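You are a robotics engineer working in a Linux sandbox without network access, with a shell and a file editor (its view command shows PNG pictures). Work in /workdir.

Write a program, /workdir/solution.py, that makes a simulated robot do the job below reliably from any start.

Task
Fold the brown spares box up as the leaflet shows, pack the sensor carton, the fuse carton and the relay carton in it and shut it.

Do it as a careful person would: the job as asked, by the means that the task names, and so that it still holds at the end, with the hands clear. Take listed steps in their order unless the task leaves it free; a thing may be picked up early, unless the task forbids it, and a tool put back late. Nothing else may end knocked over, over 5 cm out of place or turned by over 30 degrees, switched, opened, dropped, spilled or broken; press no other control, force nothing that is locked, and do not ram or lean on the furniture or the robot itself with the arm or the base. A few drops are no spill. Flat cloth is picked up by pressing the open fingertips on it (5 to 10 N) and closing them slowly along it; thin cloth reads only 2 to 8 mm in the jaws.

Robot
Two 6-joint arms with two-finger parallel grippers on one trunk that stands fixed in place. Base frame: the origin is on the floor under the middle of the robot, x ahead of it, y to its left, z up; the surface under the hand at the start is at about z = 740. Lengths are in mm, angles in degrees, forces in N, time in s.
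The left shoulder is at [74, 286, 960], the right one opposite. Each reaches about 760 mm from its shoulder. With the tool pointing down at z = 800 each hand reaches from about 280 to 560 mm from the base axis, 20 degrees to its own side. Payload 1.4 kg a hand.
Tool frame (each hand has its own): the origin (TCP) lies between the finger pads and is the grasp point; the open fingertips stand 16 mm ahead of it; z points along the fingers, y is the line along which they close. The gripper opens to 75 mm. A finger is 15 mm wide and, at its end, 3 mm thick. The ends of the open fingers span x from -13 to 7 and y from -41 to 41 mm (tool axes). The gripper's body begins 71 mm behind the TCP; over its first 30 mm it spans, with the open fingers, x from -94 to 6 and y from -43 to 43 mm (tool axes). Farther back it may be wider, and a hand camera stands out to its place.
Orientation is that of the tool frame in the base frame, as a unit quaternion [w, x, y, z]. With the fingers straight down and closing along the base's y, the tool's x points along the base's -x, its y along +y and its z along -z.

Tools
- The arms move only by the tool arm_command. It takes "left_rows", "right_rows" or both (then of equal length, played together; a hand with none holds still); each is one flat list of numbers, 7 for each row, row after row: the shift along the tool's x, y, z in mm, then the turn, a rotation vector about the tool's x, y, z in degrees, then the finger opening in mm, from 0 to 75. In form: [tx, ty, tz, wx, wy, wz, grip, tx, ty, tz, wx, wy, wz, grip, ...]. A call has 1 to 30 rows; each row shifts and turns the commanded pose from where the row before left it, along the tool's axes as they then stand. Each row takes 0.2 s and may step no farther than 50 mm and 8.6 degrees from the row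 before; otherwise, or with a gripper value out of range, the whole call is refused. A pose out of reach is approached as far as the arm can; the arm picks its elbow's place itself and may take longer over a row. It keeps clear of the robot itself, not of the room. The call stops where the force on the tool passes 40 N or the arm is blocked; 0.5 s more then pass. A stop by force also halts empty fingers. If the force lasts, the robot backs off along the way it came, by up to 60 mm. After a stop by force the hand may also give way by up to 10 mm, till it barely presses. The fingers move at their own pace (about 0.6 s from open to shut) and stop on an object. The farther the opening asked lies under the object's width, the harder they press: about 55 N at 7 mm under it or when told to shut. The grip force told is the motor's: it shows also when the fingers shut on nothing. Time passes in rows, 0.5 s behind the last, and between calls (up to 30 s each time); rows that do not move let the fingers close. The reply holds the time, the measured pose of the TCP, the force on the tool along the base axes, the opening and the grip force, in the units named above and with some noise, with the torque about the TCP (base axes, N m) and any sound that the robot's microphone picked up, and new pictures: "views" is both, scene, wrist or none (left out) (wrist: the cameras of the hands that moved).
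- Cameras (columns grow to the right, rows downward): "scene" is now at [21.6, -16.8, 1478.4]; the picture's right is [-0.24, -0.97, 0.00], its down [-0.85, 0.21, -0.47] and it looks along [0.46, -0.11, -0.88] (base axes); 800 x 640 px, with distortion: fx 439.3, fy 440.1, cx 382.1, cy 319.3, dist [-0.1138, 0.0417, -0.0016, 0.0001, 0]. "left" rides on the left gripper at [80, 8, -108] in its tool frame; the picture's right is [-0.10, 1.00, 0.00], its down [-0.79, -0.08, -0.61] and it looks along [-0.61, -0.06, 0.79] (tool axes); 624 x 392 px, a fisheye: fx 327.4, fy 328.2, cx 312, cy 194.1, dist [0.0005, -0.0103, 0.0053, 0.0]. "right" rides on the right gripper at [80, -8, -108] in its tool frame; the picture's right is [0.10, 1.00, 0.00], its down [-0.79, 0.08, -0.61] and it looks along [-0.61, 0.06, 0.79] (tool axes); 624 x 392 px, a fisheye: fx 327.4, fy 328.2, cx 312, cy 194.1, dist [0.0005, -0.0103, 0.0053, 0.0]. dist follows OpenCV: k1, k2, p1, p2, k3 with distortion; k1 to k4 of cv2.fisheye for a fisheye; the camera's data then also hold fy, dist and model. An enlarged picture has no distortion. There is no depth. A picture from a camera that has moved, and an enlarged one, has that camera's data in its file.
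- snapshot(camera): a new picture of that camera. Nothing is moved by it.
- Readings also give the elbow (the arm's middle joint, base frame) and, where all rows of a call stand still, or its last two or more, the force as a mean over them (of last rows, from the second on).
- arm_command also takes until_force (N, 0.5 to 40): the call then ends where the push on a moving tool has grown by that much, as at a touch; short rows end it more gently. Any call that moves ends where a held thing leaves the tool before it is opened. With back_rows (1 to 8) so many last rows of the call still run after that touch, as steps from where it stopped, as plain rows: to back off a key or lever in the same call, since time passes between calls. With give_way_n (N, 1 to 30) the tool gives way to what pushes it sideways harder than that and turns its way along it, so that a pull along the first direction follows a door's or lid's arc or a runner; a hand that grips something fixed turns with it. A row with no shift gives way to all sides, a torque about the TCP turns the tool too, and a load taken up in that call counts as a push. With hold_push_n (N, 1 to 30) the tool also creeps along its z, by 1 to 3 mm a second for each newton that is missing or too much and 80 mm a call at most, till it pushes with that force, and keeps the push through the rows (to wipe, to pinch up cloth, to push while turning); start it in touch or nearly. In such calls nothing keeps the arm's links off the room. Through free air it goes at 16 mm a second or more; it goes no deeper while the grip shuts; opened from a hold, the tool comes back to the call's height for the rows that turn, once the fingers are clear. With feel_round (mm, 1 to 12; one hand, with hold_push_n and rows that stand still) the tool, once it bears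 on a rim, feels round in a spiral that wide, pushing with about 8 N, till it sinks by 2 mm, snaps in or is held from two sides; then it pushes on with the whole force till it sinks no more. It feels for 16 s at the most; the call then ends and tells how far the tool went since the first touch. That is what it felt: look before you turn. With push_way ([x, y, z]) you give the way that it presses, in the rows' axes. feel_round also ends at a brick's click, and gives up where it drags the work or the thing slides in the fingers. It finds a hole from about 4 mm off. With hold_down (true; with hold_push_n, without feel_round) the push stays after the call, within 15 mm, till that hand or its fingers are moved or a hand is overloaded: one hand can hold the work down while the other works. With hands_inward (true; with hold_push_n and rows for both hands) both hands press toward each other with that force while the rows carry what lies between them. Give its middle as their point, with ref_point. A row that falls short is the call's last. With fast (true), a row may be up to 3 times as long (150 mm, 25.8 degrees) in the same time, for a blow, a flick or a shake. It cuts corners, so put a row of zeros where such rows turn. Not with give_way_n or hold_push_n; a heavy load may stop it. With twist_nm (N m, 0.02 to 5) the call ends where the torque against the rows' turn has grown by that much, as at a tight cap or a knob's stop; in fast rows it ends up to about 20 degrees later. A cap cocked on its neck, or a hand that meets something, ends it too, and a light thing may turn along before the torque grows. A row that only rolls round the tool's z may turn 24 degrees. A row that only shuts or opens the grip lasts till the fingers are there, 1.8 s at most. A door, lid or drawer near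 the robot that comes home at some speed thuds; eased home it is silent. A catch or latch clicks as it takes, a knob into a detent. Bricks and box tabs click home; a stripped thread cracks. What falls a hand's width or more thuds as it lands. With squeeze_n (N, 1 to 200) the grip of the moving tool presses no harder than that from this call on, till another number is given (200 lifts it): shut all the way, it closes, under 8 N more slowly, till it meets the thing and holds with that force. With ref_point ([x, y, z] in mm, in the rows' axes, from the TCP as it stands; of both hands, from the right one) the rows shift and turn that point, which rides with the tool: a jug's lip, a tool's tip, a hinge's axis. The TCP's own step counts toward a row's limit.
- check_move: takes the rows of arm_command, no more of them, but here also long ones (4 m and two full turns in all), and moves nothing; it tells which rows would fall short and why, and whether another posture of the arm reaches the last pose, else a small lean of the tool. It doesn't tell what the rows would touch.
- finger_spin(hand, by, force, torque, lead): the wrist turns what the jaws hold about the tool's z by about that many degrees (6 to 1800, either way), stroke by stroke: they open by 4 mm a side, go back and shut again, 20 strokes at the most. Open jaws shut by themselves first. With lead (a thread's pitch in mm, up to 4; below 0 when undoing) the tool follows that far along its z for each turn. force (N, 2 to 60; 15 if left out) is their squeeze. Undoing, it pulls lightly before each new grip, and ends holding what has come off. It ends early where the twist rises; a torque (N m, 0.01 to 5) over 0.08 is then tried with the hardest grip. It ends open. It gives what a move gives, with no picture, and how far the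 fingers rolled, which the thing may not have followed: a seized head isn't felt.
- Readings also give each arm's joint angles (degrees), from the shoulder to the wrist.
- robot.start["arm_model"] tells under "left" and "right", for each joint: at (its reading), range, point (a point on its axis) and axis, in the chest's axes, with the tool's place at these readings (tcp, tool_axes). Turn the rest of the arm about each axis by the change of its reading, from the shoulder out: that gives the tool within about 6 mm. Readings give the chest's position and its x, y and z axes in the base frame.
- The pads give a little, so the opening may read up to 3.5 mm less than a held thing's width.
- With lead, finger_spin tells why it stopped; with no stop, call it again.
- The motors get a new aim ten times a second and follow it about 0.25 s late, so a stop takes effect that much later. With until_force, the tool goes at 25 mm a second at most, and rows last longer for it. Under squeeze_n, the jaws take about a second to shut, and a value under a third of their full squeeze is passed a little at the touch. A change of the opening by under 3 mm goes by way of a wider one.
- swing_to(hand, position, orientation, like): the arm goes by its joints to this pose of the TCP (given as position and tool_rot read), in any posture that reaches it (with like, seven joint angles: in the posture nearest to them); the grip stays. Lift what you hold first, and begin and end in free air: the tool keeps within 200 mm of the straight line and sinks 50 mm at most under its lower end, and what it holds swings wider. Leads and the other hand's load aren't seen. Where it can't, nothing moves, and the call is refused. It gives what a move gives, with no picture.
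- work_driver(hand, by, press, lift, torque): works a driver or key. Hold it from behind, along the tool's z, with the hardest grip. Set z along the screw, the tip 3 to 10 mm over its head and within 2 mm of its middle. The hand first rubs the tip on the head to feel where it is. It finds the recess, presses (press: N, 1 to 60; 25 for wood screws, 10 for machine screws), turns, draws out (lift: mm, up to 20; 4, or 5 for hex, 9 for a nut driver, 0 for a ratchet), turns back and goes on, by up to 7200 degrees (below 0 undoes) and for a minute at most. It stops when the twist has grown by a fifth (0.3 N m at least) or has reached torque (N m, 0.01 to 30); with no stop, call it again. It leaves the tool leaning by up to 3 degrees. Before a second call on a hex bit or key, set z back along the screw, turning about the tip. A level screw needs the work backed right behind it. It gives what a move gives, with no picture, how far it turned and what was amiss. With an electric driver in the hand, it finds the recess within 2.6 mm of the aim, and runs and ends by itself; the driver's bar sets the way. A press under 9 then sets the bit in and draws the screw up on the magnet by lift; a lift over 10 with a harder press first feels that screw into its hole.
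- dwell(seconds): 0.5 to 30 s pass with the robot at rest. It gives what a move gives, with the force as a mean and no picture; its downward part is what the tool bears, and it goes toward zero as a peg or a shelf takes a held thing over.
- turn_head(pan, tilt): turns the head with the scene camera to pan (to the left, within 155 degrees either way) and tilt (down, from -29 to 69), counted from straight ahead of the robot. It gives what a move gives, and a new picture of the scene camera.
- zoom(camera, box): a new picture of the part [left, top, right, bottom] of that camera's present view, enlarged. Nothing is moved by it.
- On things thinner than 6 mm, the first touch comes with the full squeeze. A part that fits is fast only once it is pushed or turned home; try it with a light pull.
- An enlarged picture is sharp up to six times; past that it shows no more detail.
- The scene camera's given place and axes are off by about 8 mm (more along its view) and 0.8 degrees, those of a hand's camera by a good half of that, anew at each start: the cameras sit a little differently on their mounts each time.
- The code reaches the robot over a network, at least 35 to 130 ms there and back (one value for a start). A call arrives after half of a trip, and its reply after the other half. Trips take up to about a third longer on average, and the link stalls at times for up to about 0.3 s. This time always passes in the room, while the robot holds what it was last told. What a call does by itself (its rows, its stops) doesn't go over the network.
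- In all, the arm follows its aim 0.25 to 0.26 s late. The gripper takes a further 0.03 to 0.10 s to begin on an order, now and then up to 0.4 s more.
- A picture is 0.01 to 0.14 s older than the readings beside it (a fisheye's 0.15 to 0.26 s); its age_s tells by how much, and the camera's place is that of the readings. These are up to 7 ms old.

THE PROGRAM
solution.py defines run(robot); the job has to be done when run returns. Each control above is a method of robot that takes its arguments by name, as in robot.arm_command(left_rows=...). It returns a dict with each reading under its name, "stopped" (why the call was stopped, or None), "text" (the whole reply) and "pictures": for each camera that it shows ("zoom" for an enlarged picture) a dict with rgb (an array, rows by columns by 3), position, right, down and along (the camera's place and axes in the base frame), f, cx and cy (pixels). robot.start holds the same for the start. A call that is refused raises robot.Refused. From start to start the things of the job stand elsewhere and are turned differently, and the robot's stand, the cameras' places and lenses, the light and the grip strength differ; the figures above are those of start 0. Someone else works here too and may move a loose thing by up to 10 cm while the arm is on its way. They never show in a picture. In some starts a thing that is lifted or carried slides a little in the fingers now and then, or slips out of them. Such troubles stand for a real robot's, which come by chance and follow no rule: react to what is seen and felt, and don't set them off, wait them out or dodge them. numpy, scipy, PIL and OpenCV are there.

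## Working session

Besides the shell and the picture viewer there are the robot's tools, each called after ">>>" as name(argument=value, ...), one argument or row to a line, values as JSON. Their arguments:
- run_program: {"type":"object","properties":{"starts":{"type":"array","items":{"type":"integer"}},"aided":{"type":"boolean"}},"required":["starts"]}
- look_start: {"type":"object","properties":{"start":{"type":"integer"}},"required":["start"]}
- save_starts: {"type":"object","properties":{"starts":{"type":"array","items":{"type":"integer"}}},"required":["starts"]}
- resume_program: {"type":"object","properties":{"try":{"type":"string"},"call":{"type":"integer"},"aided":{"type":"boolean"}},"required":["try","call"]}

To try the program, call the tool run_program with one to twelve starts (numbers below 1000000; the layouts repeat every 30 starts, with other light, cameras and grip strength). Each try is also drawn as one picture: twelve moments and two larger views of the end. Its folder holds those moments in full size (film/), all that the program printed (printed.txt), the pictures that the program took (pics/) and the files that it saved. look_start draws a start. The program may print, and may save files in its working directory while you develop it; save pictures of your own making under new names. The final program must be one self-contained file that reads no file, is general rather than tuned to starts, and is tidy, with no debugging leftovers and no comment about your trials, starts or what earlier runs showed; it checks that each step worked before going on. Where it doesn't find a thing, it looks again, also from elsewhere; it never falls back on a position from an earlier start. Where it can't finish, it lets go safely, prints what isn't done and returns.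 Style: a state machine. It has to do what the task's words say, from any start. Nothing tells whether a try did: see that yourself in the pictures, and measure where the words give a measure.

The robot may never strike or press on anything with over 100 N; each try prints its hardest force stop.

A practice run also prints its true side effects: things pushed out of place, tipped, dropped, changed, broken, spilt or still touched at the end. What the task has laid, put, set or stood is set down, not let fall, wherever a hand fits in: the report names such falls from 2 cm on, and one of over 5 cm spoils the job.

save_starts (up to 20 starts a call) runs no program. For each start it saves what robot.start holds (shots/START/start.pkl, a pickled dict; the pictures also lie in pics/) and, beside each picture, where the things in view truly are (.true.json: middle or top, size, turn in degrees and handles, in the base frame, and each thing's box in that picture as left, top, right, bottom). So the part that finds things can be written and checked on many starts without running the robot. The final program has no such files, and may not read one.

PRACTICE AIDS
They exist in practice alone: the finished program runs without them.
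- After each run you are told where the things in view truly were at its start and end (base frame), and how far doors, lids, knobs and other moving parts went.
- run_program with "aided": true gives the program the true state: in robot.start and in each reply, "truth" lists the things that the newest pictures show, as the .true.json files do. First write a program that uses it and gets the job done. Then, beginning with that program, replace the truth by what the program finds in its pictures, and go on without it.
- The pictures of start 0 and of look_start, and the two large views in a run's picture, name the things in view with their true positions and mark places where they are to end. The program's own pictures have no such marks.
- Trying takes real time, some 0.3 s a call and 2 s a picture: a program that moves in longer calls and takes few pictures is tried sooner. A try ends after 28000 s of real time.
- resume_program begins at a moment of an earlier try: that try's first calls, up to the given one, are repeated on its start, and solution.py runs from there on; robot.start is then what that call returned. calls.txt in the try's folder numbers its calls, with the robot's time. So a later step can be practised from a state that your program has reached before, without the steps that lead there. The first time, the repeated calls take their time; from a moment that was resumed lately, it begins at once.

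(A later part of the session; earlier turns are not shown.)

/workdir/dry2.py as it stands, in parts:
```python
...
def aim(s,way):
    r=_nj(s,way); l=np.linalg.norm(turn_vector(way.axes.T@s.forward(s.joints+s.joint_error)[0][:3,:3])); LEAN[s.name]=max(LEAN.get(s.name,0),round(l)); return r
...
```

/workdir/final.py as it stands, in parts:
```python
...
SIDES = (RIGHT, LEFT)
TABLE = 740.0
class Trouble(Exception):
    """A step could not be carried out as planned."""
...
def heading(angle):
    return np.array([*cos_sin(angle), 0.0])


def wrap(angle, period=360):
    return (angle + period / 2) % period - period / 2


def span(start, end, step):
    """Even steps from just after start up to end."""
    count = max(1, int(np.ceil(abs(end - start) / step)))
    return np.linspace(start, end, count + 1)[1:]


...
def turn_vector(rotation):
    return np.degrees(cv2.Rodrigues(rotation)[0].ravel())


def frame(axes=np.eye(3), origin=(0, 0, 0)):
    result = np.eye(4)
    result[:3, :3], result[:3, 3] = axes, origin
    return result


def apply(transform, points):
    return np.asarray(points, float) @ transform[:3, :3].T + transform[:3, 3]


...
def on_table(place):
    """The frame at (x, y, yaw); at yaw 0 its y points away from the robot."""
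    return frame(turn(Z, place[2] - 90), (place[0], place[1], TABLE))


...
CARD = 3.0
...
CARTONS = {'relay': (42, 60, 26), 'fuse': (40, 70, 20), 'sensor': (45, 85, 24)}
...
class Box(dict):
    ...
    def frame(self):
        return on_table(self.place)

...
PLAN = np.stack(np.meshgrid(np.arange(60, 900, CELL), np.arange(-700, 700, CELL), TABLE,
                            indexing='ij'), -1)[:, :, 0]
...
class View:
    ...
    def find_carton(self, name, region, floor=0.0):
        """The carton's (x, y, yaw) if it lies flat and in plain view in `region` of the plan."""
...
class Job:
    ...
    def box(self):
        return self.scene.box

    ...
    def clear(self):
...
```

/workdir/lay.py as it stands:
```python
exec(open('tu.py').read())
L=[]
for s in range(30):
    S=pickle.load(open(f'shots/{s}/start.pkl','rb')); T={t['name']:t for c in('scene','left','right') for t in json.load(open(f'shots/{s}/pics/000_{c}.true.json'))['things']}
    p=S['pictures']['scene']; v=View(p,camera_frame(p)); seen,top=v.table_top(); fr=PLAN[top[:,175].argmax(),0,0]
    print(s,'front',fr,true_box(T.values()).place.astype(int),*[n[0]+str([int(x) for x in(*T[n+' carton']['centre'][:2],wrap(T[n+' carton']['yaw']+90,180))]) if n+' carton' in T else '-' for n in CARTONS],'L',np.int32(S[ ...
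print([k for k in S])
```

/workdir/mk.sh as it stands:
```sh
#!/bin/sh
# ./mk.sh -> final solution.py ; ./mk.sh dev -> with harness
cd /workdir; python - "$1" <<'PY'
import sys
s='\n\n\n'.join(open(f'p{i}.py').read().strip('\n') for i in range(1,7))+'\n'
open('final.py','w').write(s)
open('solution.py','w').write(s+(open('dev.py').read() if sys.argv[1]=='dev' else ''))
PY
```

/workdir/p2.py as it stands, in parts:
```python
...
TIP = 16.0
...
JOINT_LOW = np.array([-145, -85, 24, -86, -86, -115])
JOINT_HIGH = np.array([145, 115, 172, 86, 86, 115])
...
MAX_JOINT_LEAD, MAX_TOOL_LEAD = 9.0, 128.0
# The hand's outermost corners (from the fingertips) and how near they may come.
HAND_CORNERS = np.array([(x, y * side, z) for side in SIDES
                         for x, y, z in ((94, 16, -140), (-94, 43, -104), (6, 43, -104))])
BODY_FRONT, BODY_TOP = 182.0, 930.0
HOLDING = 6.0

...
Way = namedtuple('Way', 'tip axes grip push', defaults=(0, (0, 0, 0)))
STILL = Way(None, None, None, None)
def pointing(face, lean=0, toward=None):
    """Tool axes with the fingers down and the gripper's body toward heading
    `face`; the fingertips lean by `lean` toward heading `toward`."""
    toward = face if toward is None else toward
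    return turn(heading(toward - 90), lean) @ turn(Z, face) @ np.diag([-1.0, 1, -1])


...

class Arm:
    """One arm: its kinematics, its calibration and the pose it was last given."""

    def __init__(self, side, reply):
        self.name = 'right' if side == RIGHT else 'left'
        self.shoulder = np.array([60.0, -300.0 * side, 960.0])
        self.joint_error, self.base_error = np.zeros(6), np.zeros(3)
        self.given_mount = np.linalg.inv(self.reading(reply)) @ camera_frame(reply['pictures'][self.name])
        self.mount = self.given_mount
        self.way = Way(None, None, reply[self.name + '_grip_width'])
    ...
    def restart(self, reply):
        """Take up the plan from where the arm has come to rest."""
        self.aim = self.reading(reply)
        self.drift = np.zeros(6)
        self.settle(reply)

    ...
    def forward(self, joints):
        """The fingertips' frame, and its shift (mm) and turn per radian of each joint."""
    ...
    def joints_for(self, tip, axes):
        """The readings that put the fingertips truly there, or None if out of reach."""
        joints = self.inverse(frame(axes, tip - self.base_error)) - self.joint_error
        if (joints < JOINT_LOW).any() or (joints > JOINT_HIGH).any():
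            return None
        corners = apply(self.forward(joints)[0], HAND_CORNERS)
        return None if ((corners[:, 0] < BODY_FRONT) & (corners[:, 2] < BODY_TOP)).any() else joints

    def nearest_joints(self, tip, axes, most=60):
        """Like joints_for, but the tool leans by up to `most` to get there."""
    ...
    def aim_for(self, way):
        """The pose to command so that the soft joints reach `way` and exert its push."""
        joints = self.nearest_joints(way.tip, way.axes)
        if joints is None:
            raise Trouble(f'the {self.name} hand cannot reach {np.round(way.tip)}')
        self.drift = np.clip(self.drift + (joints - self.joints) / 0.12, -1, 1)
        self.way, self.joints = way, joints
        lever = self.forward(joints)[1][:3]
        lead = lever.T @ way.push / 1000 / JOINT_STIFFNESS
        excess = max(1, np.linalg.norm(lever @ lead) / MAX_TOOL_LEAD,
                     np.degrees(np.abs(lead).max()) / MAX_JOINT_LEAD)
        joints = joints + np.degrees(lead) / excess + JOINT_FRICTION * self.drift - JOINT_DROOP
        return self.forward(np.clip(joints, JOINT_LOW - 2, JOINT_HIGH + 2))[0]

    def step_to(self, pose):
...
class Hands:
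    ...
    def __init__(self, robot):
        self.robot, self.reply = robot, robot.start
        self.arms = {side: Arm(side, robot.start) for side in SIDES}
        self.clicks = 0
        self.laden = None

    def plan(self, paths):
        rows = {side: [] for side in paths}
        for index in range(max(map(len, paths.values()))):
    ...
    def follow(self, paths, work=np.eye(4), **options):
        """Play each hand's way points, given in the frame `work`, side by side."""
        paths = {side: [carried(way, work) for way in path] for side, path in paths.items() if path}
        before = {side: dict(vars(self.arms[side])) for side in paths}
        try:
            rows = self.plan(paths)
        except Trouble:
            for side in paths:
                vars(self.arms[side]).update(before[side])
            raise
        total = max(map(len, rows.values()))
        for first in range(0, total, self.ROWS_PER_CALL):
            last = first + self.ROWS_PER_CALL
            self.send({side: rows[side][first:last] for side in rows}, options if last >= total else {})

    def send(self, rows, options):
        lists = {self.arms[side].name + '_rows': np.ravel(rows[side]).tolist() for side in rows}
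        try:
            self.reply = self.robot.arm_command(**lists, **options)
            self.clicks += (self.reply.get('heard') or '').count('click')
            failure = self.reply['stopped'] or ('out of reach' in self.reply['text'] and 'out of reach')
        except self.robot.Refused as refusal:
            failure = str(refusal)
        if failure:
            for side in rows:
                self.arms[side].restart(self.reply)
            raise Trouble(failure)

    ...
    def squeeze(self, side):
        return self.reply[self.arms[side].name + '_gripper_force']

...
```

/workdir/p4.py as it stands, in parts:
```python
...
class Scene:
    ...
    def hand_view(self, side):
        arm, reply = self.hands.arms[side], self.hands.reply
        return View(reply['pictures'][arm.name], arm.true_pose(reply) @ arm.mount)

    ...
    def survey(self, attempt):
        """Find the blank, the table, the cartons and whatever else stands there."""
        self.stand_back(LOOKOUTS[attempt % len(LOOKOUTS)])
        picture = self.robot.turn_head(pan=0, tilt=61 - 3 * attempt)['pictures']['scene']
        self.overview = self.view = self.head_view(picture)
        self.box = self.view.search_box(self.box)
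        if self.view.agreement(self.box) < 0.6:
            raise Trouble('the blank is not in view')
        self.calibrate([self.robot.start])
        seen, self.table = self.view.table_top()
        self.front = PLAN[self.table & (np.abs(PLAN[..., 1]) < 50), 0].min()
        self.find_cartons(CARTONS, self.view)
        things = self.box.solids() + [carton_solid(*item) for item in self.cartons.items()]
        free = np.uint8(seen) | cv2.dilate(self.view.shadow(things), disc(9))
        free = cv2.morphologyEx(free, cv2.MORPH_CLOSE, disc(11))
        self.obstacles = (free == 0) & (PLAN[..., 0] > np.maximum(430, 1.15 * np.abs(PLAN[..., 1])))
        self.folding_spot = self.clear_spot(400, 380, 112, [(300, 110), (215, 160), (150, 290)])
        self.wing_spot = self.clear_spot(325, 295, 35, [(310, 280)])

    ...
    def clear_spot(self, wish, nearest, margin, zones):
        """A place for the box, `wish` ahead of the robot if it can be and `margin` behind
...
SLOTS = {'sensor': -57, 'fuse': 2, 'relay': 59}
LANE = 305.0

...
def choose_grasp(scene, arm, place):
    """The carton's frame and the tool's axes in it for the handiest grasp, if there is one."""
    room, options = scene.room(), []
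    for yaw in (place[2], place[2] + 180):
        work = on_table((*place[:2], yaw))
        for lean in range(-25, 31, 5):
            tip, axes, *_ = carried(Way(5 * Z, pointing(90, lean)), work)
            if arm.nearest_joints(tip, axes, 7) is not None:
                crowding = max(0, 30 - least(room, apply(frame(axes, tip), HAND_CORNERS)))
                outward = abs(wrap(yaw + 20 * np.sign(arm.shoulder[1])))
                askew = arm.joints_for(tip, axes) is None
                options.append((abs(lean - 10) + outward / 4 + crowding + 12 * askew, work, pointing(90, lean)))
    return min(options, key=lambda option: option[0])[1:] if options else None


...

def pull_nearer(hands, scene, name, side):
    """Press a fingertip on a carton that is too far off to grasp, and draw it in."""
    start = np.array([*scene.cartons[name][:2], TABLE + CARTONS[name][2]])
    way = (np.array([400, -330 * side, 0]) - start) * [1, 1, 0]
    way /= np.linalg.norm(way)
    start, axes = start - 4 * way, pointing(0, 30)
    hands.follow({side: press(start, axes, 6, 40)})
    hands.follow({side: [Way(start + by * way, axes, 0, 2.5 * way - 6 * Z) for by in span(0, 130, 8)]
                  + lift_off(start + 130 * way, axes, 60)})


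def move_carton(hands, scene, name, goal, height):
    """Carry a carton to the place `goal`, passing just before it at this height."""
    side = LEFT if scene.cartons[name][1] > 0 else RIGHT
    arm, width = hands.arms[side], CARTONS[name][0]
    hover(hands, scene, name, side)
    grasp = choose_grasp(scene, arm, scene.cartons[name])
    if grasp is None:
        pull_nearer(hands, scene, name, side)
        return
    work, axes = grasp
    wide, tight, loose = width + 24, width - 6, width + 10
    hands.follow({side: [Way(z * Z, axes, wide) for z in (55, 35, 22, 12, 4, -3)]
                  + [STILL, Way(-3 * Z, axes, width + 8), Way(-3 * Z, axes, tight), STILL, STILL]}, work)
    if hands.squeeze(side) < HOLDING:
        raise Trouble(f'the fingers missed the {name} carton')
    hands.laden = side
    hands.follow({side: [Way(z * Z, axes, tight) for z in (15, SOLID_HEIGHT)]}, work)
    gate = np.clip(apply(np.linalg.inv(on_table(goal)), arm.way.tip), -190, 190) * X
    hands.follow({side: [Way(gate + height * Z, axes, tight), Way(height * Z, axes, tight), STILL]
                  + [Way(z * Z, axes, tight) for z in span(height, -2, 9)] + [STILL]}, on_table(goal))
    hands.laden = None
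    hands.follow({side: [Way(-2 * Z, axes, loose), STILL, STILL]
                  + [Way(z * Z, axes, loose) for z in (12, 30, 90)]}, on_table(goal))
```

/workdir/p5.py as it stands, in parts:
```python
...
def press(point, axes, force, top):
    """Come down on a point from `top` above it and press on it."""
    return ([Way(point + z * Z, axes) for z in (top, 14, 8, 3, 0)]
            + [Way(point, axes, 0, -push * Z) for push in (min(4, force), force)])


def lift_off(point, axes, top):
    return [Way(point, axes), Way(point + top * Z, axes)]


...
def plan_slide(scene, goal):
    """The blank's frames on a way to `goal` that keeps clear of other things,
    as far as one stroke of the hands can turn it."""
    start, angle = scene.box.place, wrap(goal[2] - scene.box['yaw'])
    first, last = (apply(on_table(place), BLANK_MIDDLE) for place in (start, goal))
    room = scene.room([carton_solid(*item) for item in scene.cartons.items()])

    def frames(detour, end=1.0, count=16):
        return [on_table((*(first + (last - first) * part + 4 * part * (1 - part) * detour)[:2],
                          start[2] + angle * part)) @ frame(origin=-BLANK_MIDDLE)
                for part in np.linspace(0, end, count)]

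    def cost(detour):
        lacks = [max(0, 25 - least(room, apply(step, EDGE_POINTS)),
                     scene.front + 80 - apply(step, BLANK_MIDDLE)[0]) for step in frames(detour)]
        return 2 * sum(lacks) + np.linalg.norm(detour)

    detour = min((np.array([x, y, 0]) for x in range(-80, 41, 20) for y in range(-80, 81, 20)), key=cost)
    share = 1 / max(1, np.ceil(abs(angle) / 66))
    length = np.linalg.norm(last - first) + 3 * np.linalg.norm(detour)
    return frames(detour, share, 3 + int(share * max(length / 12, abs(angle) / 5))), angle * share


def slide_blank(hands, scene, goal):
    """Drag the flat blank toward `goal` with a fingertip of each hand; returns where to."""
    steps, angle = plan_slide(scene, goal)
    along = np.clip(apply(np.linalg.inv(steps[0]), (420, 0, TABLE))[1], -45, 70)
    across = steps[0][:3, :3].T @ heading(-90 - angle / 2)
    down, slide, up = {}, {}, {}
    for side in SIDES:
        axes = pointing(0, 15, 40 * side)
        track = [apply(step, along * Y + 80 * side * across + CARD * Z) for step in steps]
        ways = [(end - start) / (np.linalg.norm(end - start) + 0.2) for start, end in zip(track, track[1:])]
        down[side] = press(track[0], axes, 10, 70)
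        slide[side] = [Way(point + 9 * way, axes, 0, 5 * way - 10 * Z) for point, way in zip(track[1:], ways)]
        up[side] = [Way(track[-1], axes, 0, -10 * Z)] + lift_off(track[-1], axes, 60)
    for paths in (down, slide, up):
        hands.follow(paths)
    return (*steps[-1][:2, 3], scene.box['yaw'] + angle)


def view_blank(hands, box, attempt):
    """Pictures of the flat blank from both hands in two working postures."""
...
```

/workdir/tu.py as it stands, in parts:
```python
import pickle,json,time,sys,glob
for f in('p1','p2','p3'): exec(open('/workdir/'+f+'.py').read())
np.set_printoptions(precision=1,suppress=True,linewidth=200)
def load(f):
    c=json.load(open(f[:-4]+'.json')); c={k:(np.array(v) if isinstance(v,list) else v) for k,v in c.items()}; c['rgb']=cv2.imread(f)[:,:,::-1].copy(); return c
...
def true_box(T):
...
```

```bash
cd /workdir && cat > ed.py <<'E'
def sub(f,*pairs):
    s=open(f).read()
    for a,b in zip(pairs[::2],pairs[1::2]):
        assert s.count(a)==1,(f,s.count(a),a)
        s=s.replace(a,b)
    open(f,'w').write(s)
def fn(f,name,new):
    """replace a def (top-level or method) by new text"""
    import re
    s=open(f).read(); m=re.search(r'^( *)def '+name+r'\(',s,re.M); ind=len(m[1])
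    e=re.compile(r'\n+(?= {0,%d}\S)|\n*\Z'%ind).search(s,m.end())
    open(f,'w').write(s[:m.start()]+new.strip('\n')+s[e.start():])
E
python - <<'E'
from ed import *
sub('p2.py','''# The hand's outermost corners (from the fingertips) and how near they may come.
HAND_CORNERS = np.array([(x, y * side, z) for side in SIDES
                         for x, y, z in ((94, 16, -140), (-94, 43, -104), (6, 43, -104))])
BODY_FRONT, BODY_TOP = 182.0, 930.0
''','''# The hand's outermost corners, from the fingertips.
HAND_CORNERS = np.array([(x, y * side, z) for side in SIDES
                         for x, y, z in ((86, 14, -138), (-94, 43, -88), (6, 43, -88), (0, 24, 0))])
''','''class Arm:
''','''def body_gap(pose):
    """How far a hand at this pose stays ahead of the robot's own body."""
    x, _, z = apply(pose, HAND_CORNERS).T
    return (x - np.interp(z, [900, 1020], [185, 140])).min()


class Arm:
''','''        corners = apply(self.forward(joints)[0], HAND_CORNERS)
        return None if ((corners[:, 0] < BODY_FRONT) & (corners[:, 2] < BODY_TOP)).any() else joints
''','''        return joints if body_gap(self.forward(joints)[0]) > 0 else None
''','''        return self.forward(np.clip(joints, JOINT_LOW - 2, JOINT_HIGH + 2))[0]
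''','''        pose = self.forward(np.clip(joints, JOINT_LOW - 2, JOINT_HIGH + 2))[0]
        return frame(origin=max(0, -body_gap(pose)) * X) @ pose
''','''        self.laden = None

    def plan''','''        self.laden = None
        self.astray = set()

    def plan''','''options if last >= total else {})
''','''options if last >= total else {})
        if self.astray:
            raise Trouble('a hand fell short of its way')
''','''            failure = self.reply['stopped'] or ('out of reach' in self.reply['text'] and 'out of reach')
''','''            self.astray |= {side for side in rows if f'{self.arms[side].name} hand out of reach' in self.reply['text']}
            failure = self.reply['stopped']
''')
fn('p2.py','let_go','''
    def resume_aim(self, arm):
        """Give the arm its aim outright, after rows that it could not follow."""
        rotation = np.radians(turn_vector(arm.aim[:3, :3]))
        half = np.linalg.norm(rotation) / 2
        try:
            self.reply = self.robot.swing_to(
                hand=arm.name, position=apply(arm.aim, -TIP * Z).tolist(),
                orientation=np.r_[np.cos(half), rotation * np.sin(half) / (2 * half)].tolist(),
                like=self.reply[arm.name + '_joint angles'])
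        except self.robot.Refused:
            arm.restart(self.reply)

    def let_go(self):
        """Set down what is carried, stop pushing, open the fingers and draw them clear."""
        astray, self.astray = self.astray, set()
        if self.laden:
            tip, axes, grip, _ = self.arms[self.laden].way
            side, self.laden = self.laden, None
            if self.squeeze(side) > HOLDING:
                self.follow({side: [Way((*tip[:2], z), axes, grip) for z in span(tip[2], TABLE, 6)]})
        paths = {}
        for side, arm in self.arms.items():
            tip, axes, grip, _ = arm.way
            wide, back = min(75, grip + 20), tip - 40 * axes[:, 2]
            paths[side] = [Way(tip, axes, grip), Way(tip, axes, wide), STILL, Way(back, axes, wide),
                           Way((*back[:2], np.clip(back[2], TABLE + 110, TABLE + 220)), axes, wide)]
        self.follow(paths)
        for side in astray:
            self.resume_aim(self.arms[side])
''')
sub('p5.py','abs(angle) / 66','abs(angle) / 100')
fn('p5.py','slide_blank','''
def slide_blank(hands, scene, goal):
    """Drag the flat blank toward `goal` with a fingertip of each hand; returns where to."""
    steps, angle = plan_slide(scene, goal)
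    along = np.clip(apply(np.linalg.inv(steps[len(steps) // 2]), (420, 0, TABLE))[1], -25, 15)
    across = steps[0][:3, :3].T @ heading(-90 - angle / 2)
    drag = np.interp(abs(angle), [5, 30], [4.5, 6])
    down, slide, up = {}, {}, {}
    for side in SIDES:
        axes = pointing(0, 15, 40 * side)
        track = [apply(step, along * Y + 110 * side * across + CARD * Z) for step in steps]
        ways = [(end - start) / (np.linalg.norm(end - start) + 0.2) for start, end in zip(track, track[1:])]
        down[side] = press(track[0], axes, 9, 70)
        slide[side] = [Way(point + 12 * way, axes, 0, drag * way - 9 * Z) for point, way in zip(track[1:], ways)]
        up[side] = [Way(track[-1], axes, 0, -9 * Z)] + lift_off(track[-1], axes, 60)
    for paths in (down, slide, up):
        hands.follow(paths)
    return (*steps[-1][:2, 3], scene.box['yaw'] + angle)
''')
sub('p4.py','arm.nearest_joints(tip, axes, 7)','arm.nearest_joints(tip, axes, 4)','''        pull_nearer(hands, scene, name, side)
        return''','''        drag_carton(hands, scene, name, side)
        return''','''    wide, tight, loose = width + 24, width - 6, width + 10
    hands.follow({side: [Way(z * Z, axes, wide) for z in (55, 35, 22, 12, 4, -3)]
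                  + [STILL, Way(-3 * Z, axes, width + 8), Way(-3 * Z, axes, tight), STILL, STILL]}, work)
''','''    tight, loose = width - 6, width + 10
    hands.follow({side: [Way(z * Z, axes, 75) for z in span(HOVER, -1, 6)] + [STILL]
                  + [Way(-Z, axes, grip) for grip in span(75, tight, 9)] + [STILL] * 2}, work)
''','LANE = 305.0','LANE, HOVER = 305.0, 40.0')
fn('p4.py','hover','''
def reaching(place, side):
    """Tool axes that suit a carton too far off or too near to be grasped."""
    return pointing(0, 30) if place[0] > 400 else pointing(90 * side, 14, 180)


def hover(hands, scene, name, side):
    """Bring the open hand close over a carton, guided by the hand's camera."""
    arm, heights = hands.arms[side], (95, 75, 65)
    for _ in range(6):
        place = scene.cartons[name]
        work, axes = choose_grasp(scene, arm, place) or (frame(origin=(*place[:2], TABLE)), reaching(place, side))
        hands.follow({side: [Way(z * Z, axes, 75) for z in heights] + [STILL] * 3}, work, views='wrist')
        near = np.linalg.norm(PLAN[..., :2] - place[:2], axis=-1) < 170
        found = scene.hand_view(side).find_carton(name, near & scene.table)
        if found is None:
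            raise Trouble(f'the {name} carton is not under the hand')
        scene.cartons[name] = found
        across, along, _ = np.abs(apply(np.linalg.inv(on_table(place)), (*found[:2], TABLE)))
        if heights[-1] == HOVER and across < 7 and along < 14 and abs(wrap(found[2] - place[2], 180)) < 10:
            return
        heights = (58, 48, HOVER)
    raise Trouble(f'the {name} carton does not keep its place')
''')
fn('p4.py','pull_nearer','''
def drag_carton(hands, scene, name, side):
    """Press a fingertip on a carton that cannot be grasped, and draw it to where it can."""
    start = np.array([*scene.cartons[name][:2], TABLE + CARTONS[name][2]])
    way = (np.array([400, -330 * side, 0]) - start) * [1, 1, 0]
    way /= np.linalg.norm(way)
    start, axes = start - 4 * way, reaching(start, side)
    hands.follow({side: [Way(start + 25 * Z, axes), STILL, STILL] + press(start, axes, 6, 20)})
    hands.follow({side: [Way(start + by * way, axes, 0, 2.5 * way - 6 * Z) for by in span(0, 130, 8)]
                  + lift_off(start + 130 * way, axes, 60)})
''')
s=open('dry2.py').read().replace('pull_nearer','drag_carton'); open('dry2.py','w').write(s)
E
./mk.sh dev; python lay.py | cut -c1-170 | head -31; time python dry2.py x 14 0 1 3 8 14 20 10 12 16 19 21 24 26 2 17 29
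```

```text
0 front 192.0 [ 517 -167  -60] r[273, -119, -87] f[266, -312, 57] s[324, 136, -10] L [271  37 953] R [ 325 -270 1017] []
1 front 200.0 [480  37 -70] r[406, -276, 81] f[241, -112, 50] s[236, 205, -8] L [309 130 951] R [ 300 -143  999] []
2 front 184.0 [403  -2  92] r[570, -187, 25] f[317, -222, -56] s[341, 378, 76] L [348 183 952] R [ 309 -116  952] []
3 front 188.0 [367   5 -36] r[275, -179, -7] f[215, -248, -11] s[398, 265, 57] L [ 254  100 1016] R [ 296 -152  999] []
4 front 228.0 [ 411 -106   22] r[487, -400, 35] f[379, -341, 15] s[547, 278, 33] L [269  42 953] R [ 294 -261  950] []
5 front 184.0 [416 -90  -8] r[484, -305, 48] f[456, -465, 56] s[332, 180, -88] L [273   9 953] R [ 283 -318  950] []
6 front 208.0 [388 169 -33] r[418, -193, -71] f[275, -61, -74] s[499, 467, -85] L [ 327  268 1022] R [268 -28 980] []
7 front 220.0 [454 -24 -15] r[499, -289, 71] f[316, -247, -3] s[556, 353, 3] L [323  91 952] R [ 352 -235  952] []
8 front 188.0 [ 470 -125  -34] r[415, -357, 40] f[269, -208, -27] s[250, 122, -80] L [269  46 976] R [ 279 -278 1019] []
9 front 204.0 [382  -9 -10] r[311, -227, -74] f[457, -315, -85] s[440, 360, -23] L [323  75 951] R [ 284 -174 1021] []
10 front 280.0 [ 468   -1 -171] r[591, -241, 69] f[691, -123, 74] s[363, 292, 40] L [311 123 990] R [ 307 -130  952] []
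11 front 184.0 [390  86 -22] r[444, -100, -3] f[317, -132, -71] s[274, 386, 75] L [320 233 998] R [ 259  -77 1013] []
12 front 276.0 [470 123 -18] r[610, -134, -82] f[466, -108, -61] s[376, 368, 50] L [350 182 951] R [ 287 -425  950] []
13 front 180.0 [342  37 -22] r[446, -262, 49] f[324, -243, 6] s[415, 300, 5] L [ 300  148 1000] R [ 286 -169 1000] []
14 front 188.0 [ 446 -124  -31] r[322, -339, 40] f[212, -181, -63] s[210, 111, 67] L [272  29 953] R [ 260 -295 1014] []
15 front 252.0 [ 402 -108   -7] r[401, -439, -75] f[332, -350, -8] s[477, 306, 47] L [270  37 999] R [ 298 -257 1025] []
16 front 276.0 [475  15 -31] r[567, -298, 7] f[461, -290, -76] s[606, 254, -53] L [316 108 952] R [ 303 -548  953] []
17 front 228.0 [494  83 -59] r[370, -315, -21] f[363, -401, -1] s[460, 322, -5] L [318 107 952] R [ 353 -172  952] []
18 front 168.0 [342  58 -13] r[465, -166, -65] f[347, -202, -90] s[393, 324, -74] L [307 126 977] R [264 -71 979] []
19 front 252.0 [454  45  59] r[626, -285, 44] f[653, -144, 78] s[431, 356, -45] L [313 113 987] R [ 329 -517  953] []
20 front 176.0 [345  -8 -17] r[254, -273, 85] f[482, -248, -89] s[334, 229, -34] L [ 264   61 1000] R [ 351 -177  951] []
21 front 280.0 [ 500  -33 -176] r[618, -259, -86] f[357, -262, -19] s[404, 172, 7] L [258  86 996] R [ 313 -238  951] []
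22 front 196.0 [422  72 -18] r[405, -175, -9] f[307, -204, 86] s[483, 393, -74] L [338 205 951] R [ 308 -123  952] []
23 front 232.0 [462 -41   0] r[432, -390, -42] f[521, -279, 88] s[438, 192, -30] L [269  48 951] R [ 221 -508  972] []
24 front 292.0 [450  46   5] r[582, -165, 69] f[414, -258, 65] s[472, 306, -74] L [313 111 952] R [ 298 -145 1007] []
25 front 188.0 [368 140 -38] r[494, -189, -71] f[378, -231, 17] s[451, 339, -10] L [342 194 951] R [ 282 -433  971] []
26 front 296.0 [447  65   0] r[412, -191, -21] f[517, -192, -20] s[587, 365, -77] L [344 194 973] R [ 272 -449 1006] []
27 front 180.0 [336  51  14] r[465, -239, 6] f[317, -216, -78] s[435, 256, 75] L [382 198 952] R [ 302 -136 1013] []
28 front 216.0 [374 166  -9] r[409, -263, 36] f[532, -59, 12] s[493, 371, -25] L [ 336  259 1009] R [ 266  -56 1005] []
29 front 260.0 [ 464 -144 -176] r[366, -336, 24] f[568, -375, -62] s[406, 298, 52] L [271  34 981] R [ 313 -239  951] []
['stopped', 'text', 't', 'left_position', 'left_tool_rot', 'left_force', 'left_torque', 'left_grip_width', 'left_gripper_force', 'left_joint angles', 'left_elbow', 'right

# 0 f[ 266 -312   57]>[ 350 -350] r[ 273 -119  -87]>[ 360 -440] s[324 136 -10]>[360 330] t 79.0
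# 1 s[236 205  -8]>[360 330] f[ 241 -112   50]>[ 360 -380] r[ 406 -276   81]>[ 480 -350] t 75.6
# 3   t8 hover xmin 171
   t11 move_carton xmin 171
   t12 move_carton xmin 171
 f[ 215 -248  -11]>[ 360 -350] r[ 275 -179   -7]>[ 480 -350] s[398 265  57]>[360 330] t 70.4
# 8 s[250 122 -80]>[360 330] f[ 269 -208  -27]>[ 500 -425] t 58.8
# 14   t8 hover xmin 165
   t10 hover xmin 165
Trouble while making room for the work: the left hand cannot reach [207. 108. 789.]
   t12 let_go xmin 165
   t16 stand_back xmin 176
   t21 hover xmin 165
   t23 hover xmin 165
Trouble while making room for the work: the left hand cannot reach [207. 108. 789.]
   t25 let_go xmin 165
   t29 stand_back xmin 176
   t33 hover xmin 165
   t35 hover xmin 165
Trouble while making room for the work: the left hand cannot reach [207. 108. 789.]
   t37 let_go xmin 165
   t41 stand_back xmin 176
   t46 hover xmin 165
   t48 hover xmin 165
Trouble while making room for the work: the left hand cannot reach [207. 108. 789.]
   t50 let_go xmin 165
   t54 stand_back xmin 176
   t59 hover xmin 165
   t60 hover xmin 165
Trouble while making room for the work: the left hand cannot reach [207. 108. 789.]
   t62 let_go xmin 165
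   t66 stand_back xmin 176
   t71 hover xmin 165
   t73 hover xmin 165
Trouble while making room for the work: the left hand cannot reach [207. 108. 789.]
   t75 let_go xmin 165
   t79 stand_back xmin 176
   t84 hover xmin 165
   t86 hover xmin 165
Trouble while making room for the work: the left hand cannot reach [207. 108. 789.]
   t88 let_go xmin 165
GIVEUP
 t 87.6
# 20 r[ 254 -273   85]>[ 360 -350] s[334 229 -34]>[360 330] f[ 482 -248  -89]>[ 480 -350] t 75.2
# 10 s[363 292  40]>[360 330] r[ 591 -241   69]>[ 360 -350] PULL f[ 691 -123   74]>[ 597 -189] f[ 597 -189   74]>[ 480 -350] t 110.4
# 12 f[ 466 -108  -61]>[ 360 -350] PULL r[ 610 -134  -82]>[ 525 -212] r[ 525 -212  -82]>[ 480 -350] t 76.6
# 16 f[ 461 -290  -76]>[ 360 -350] r[ 567 -298    7]>[ 480 -350] s[606 254 -53]>[360 330] t 75.6
# 19 r[ 626 -285   44]>[ 360 -350] PULL f[ 653 -144   78]>[ 560 -212] f[ 560 -212   78]>[ 480 -350] t 76.4
# 21 f[ 357 -262  -19]>[ 360 -350] s[404 172   7]>[360 330] PULL r[ 618 -259  -86]>[ 508 -294] r[ 508 -294  -86]>[ 480 -350] t 106.4
# 24 f[ 414 -258   65]>[ 360 -350] s[472 306 -74]>[360 330] r[ 582 -165   69]>[ 480 -350] t 75.8
# 26 r[ 412 -191  -21]>[ 360 -350] f[ 517 -192  -20]>[ 480 -350] t 52.6
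# 2 f[ 317 -222  -56]>[ 360 -350] r[ 570 -187   25]>[ 480 -350] t 57.2
# 17 r[ 370 -315  -21]>[ 480 -350] t 33.4
# 29 r[ 366 -336   24]>[ 360 -365] s[406 298  52]>[360 330] t 67.6
real	0m51.302s
user	0m50.964s
sys	0m0.532s
```

```bash
cd /workdir && python - <<'E'
from ed import *
sub('p2.py','(0, 24, 0)','(0, 8, 0)')
sub('p4.py','''        work, axes = choose_grasp(scene, arm, place) or (frame(origin=(*place[:2], TABLE)), reaching(place, side))
''','''        beside = frame(origin=(max(place[0], 235), place[1], TABLE))
        work, axes = choose_grasp(scene, arm, place) or (beside, reaching(place, side))
''',"if arm.nearest_joints(tip, axes, 4) is not None:","if all(arm.nearest_joints(tip - margin * X, axes, 4) is not None for margin in (0, 12)):")
E
./mk.sh dev; python dry2.py x 14 0 1 3 8 14 20; python dry2.py full 6 9; echo '{"stop":["CALIBRATE"],"tmax":220}' > cfg.json
```

```text
# 0 f[ 266 -312   57]>[ 350 -350] r[ 273 -119  -87]>[ 360 -440] s[324 136 -10]>[360 330] t 79.0
# 1 s[236 205  -8]>[360 330] f[ 241 -112   50]>[ 360 -380] r[ 406 -276   81]>[ 480 -350] t 75.6
# 3   t8 hover xmin 171
   t11 move_carton xmin 171
   t12 move_carton xmin 171
 f[ 215 -248  -11]>[ 360 -350] r[ 275 -179   -7]>[ 480 -350] s[398 265  57]>[360 330] t 70.4
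# 8 s[250 122 -80]>[360 330] f[ 269 -208  -27]>[ 500 -425] t 58.8
# 14 PULL s[210 111  67]>[285 197] PULL f[ 212 -181  -63]>[ 302 -252] s[285 197  67]>[360 330] f[ 302 -252  -63]>[ 440 -350] r[ 322 -339   40]>[ 340 -425] t 110.8
# 20 r[ 254 -273   85]>[ 360 -350] s[334 229 -34]>[360 330] f[ 482 -248  -89]>[ 480 -350] t 75.2
# 9CLEAR 3.2;  r[ 311 -227  -74]>[ 360 -350] f[ 457 -315  -85]>[ 480 -350]PLACE 47.8; CALIBRATE 57.4; CREASE_SIDES 64.4; RAISE_SIDES 103.6; FOLD_EARS 157.6;    t179 fold_ears lean right 11
   t216 fold_ears lean left 11
CREASE_FRONT 232.0;    t243 crease_wall lean right 19
   t251 crease_wall xmin 177
   t253 crease_wall xmin 177
ROLL_FRONT 254.8;    t261 roll_front hands 11 xmin 178 lean right 27
   t267 roll_front hands 14 lean right 23
   t274 roll_front hands 24
LOCK_FRONT 287.2; CREASE_BACK 296.2;    t350 crease_wall xmin 174 lean right 16
   t352 stand_by xmin 168
FOLD_WINGS 351.8; FOLD_FLAP 430.8;    t436 carry_by_side xmin 176
RAISE_BACK 467.6; PACK 490.0;  s[440 360 -23]>[385  57] f[ 480 -350    0]>[385  -2] r[ 360 -350    0]>[385 -59]SHUT 562.6;    t598 tuck_flap hands 23
DONE 621.2;  t 621.2
```

```bash
cd /workdir && python - <<'E'
from ed import *
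sub('p2.py','body_gap(self.forward(joints)[0]) > 0','body_gap(self.forward(joints)[0]) > -BODY_SLACK','HOLDING = 6.0','BODY_SLACK, HOLDING = 12.0, 6.0')
sub('p4.py',"for margin in (0, 12)","for margin in (0, 2 * BODY_SLACK)",'clear_spot(400, 380,','clear_spot(408, 398,')
E
./mk.sh dev; python dry2.py x 14 3 14; python dry2.py full 4 9
```

```text
# 3   t8 hover xmin 171
   t11 move_carton xmin 171
   t12 move_carton xmin 171
 f[ 215 -248  -11]>[ 360 -350] r[ 275 -179   -7]>[ 480 -350] s[398 265  57]>[360 330] t 70.4
# 14 PULL s[210 111  67]>[285 197] PULL f[ 212 -181  -63]>[ 302 -252] s[285 197  67]>[360 330] f[ 302 -252  -63]>[ 440 -350] r[ 322 -339   40]>[ 340 -425] t 110.8
# 9CLEAR 3.2;  r[ 311 -227  -74]>[ 360 -350] f[ 457 -315  -85]>[ 480 -350]PLACE 47.8; CALIBRATE 57.6; CREASE_SIDES 64.6; RAISE_SIDES 103.8; FOLD_EARS 157.8; CREASE_FRONT 232.2; ROLL_FRONT 254.8;    t273 roll_front hands 24
LOCK_FRONT 287.0; CREASE_BACK 296.0;    t349 crease_wall xmin 169 lean right 8
   t351 stand_by xmin 166
FOLD_WINGS 351.4; FOLD_FLAP 430.4;    t435 carry_by_side xmin 175
RAISE_BACK 467.2; PACK 489.6;  s[440 360 -23]>[385  57] f[ 480 -350    0]>[385  -2] r[ 360 -350    0]>[385 -59]SHUT 562.2;    t598 tuck_flap hands 23
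DONE 620.8;  t 620.8
```

```bash
cd /workdir && echo '{"stop":[],"tmax":900}' > cfg.json
```

```text
(no output)
```

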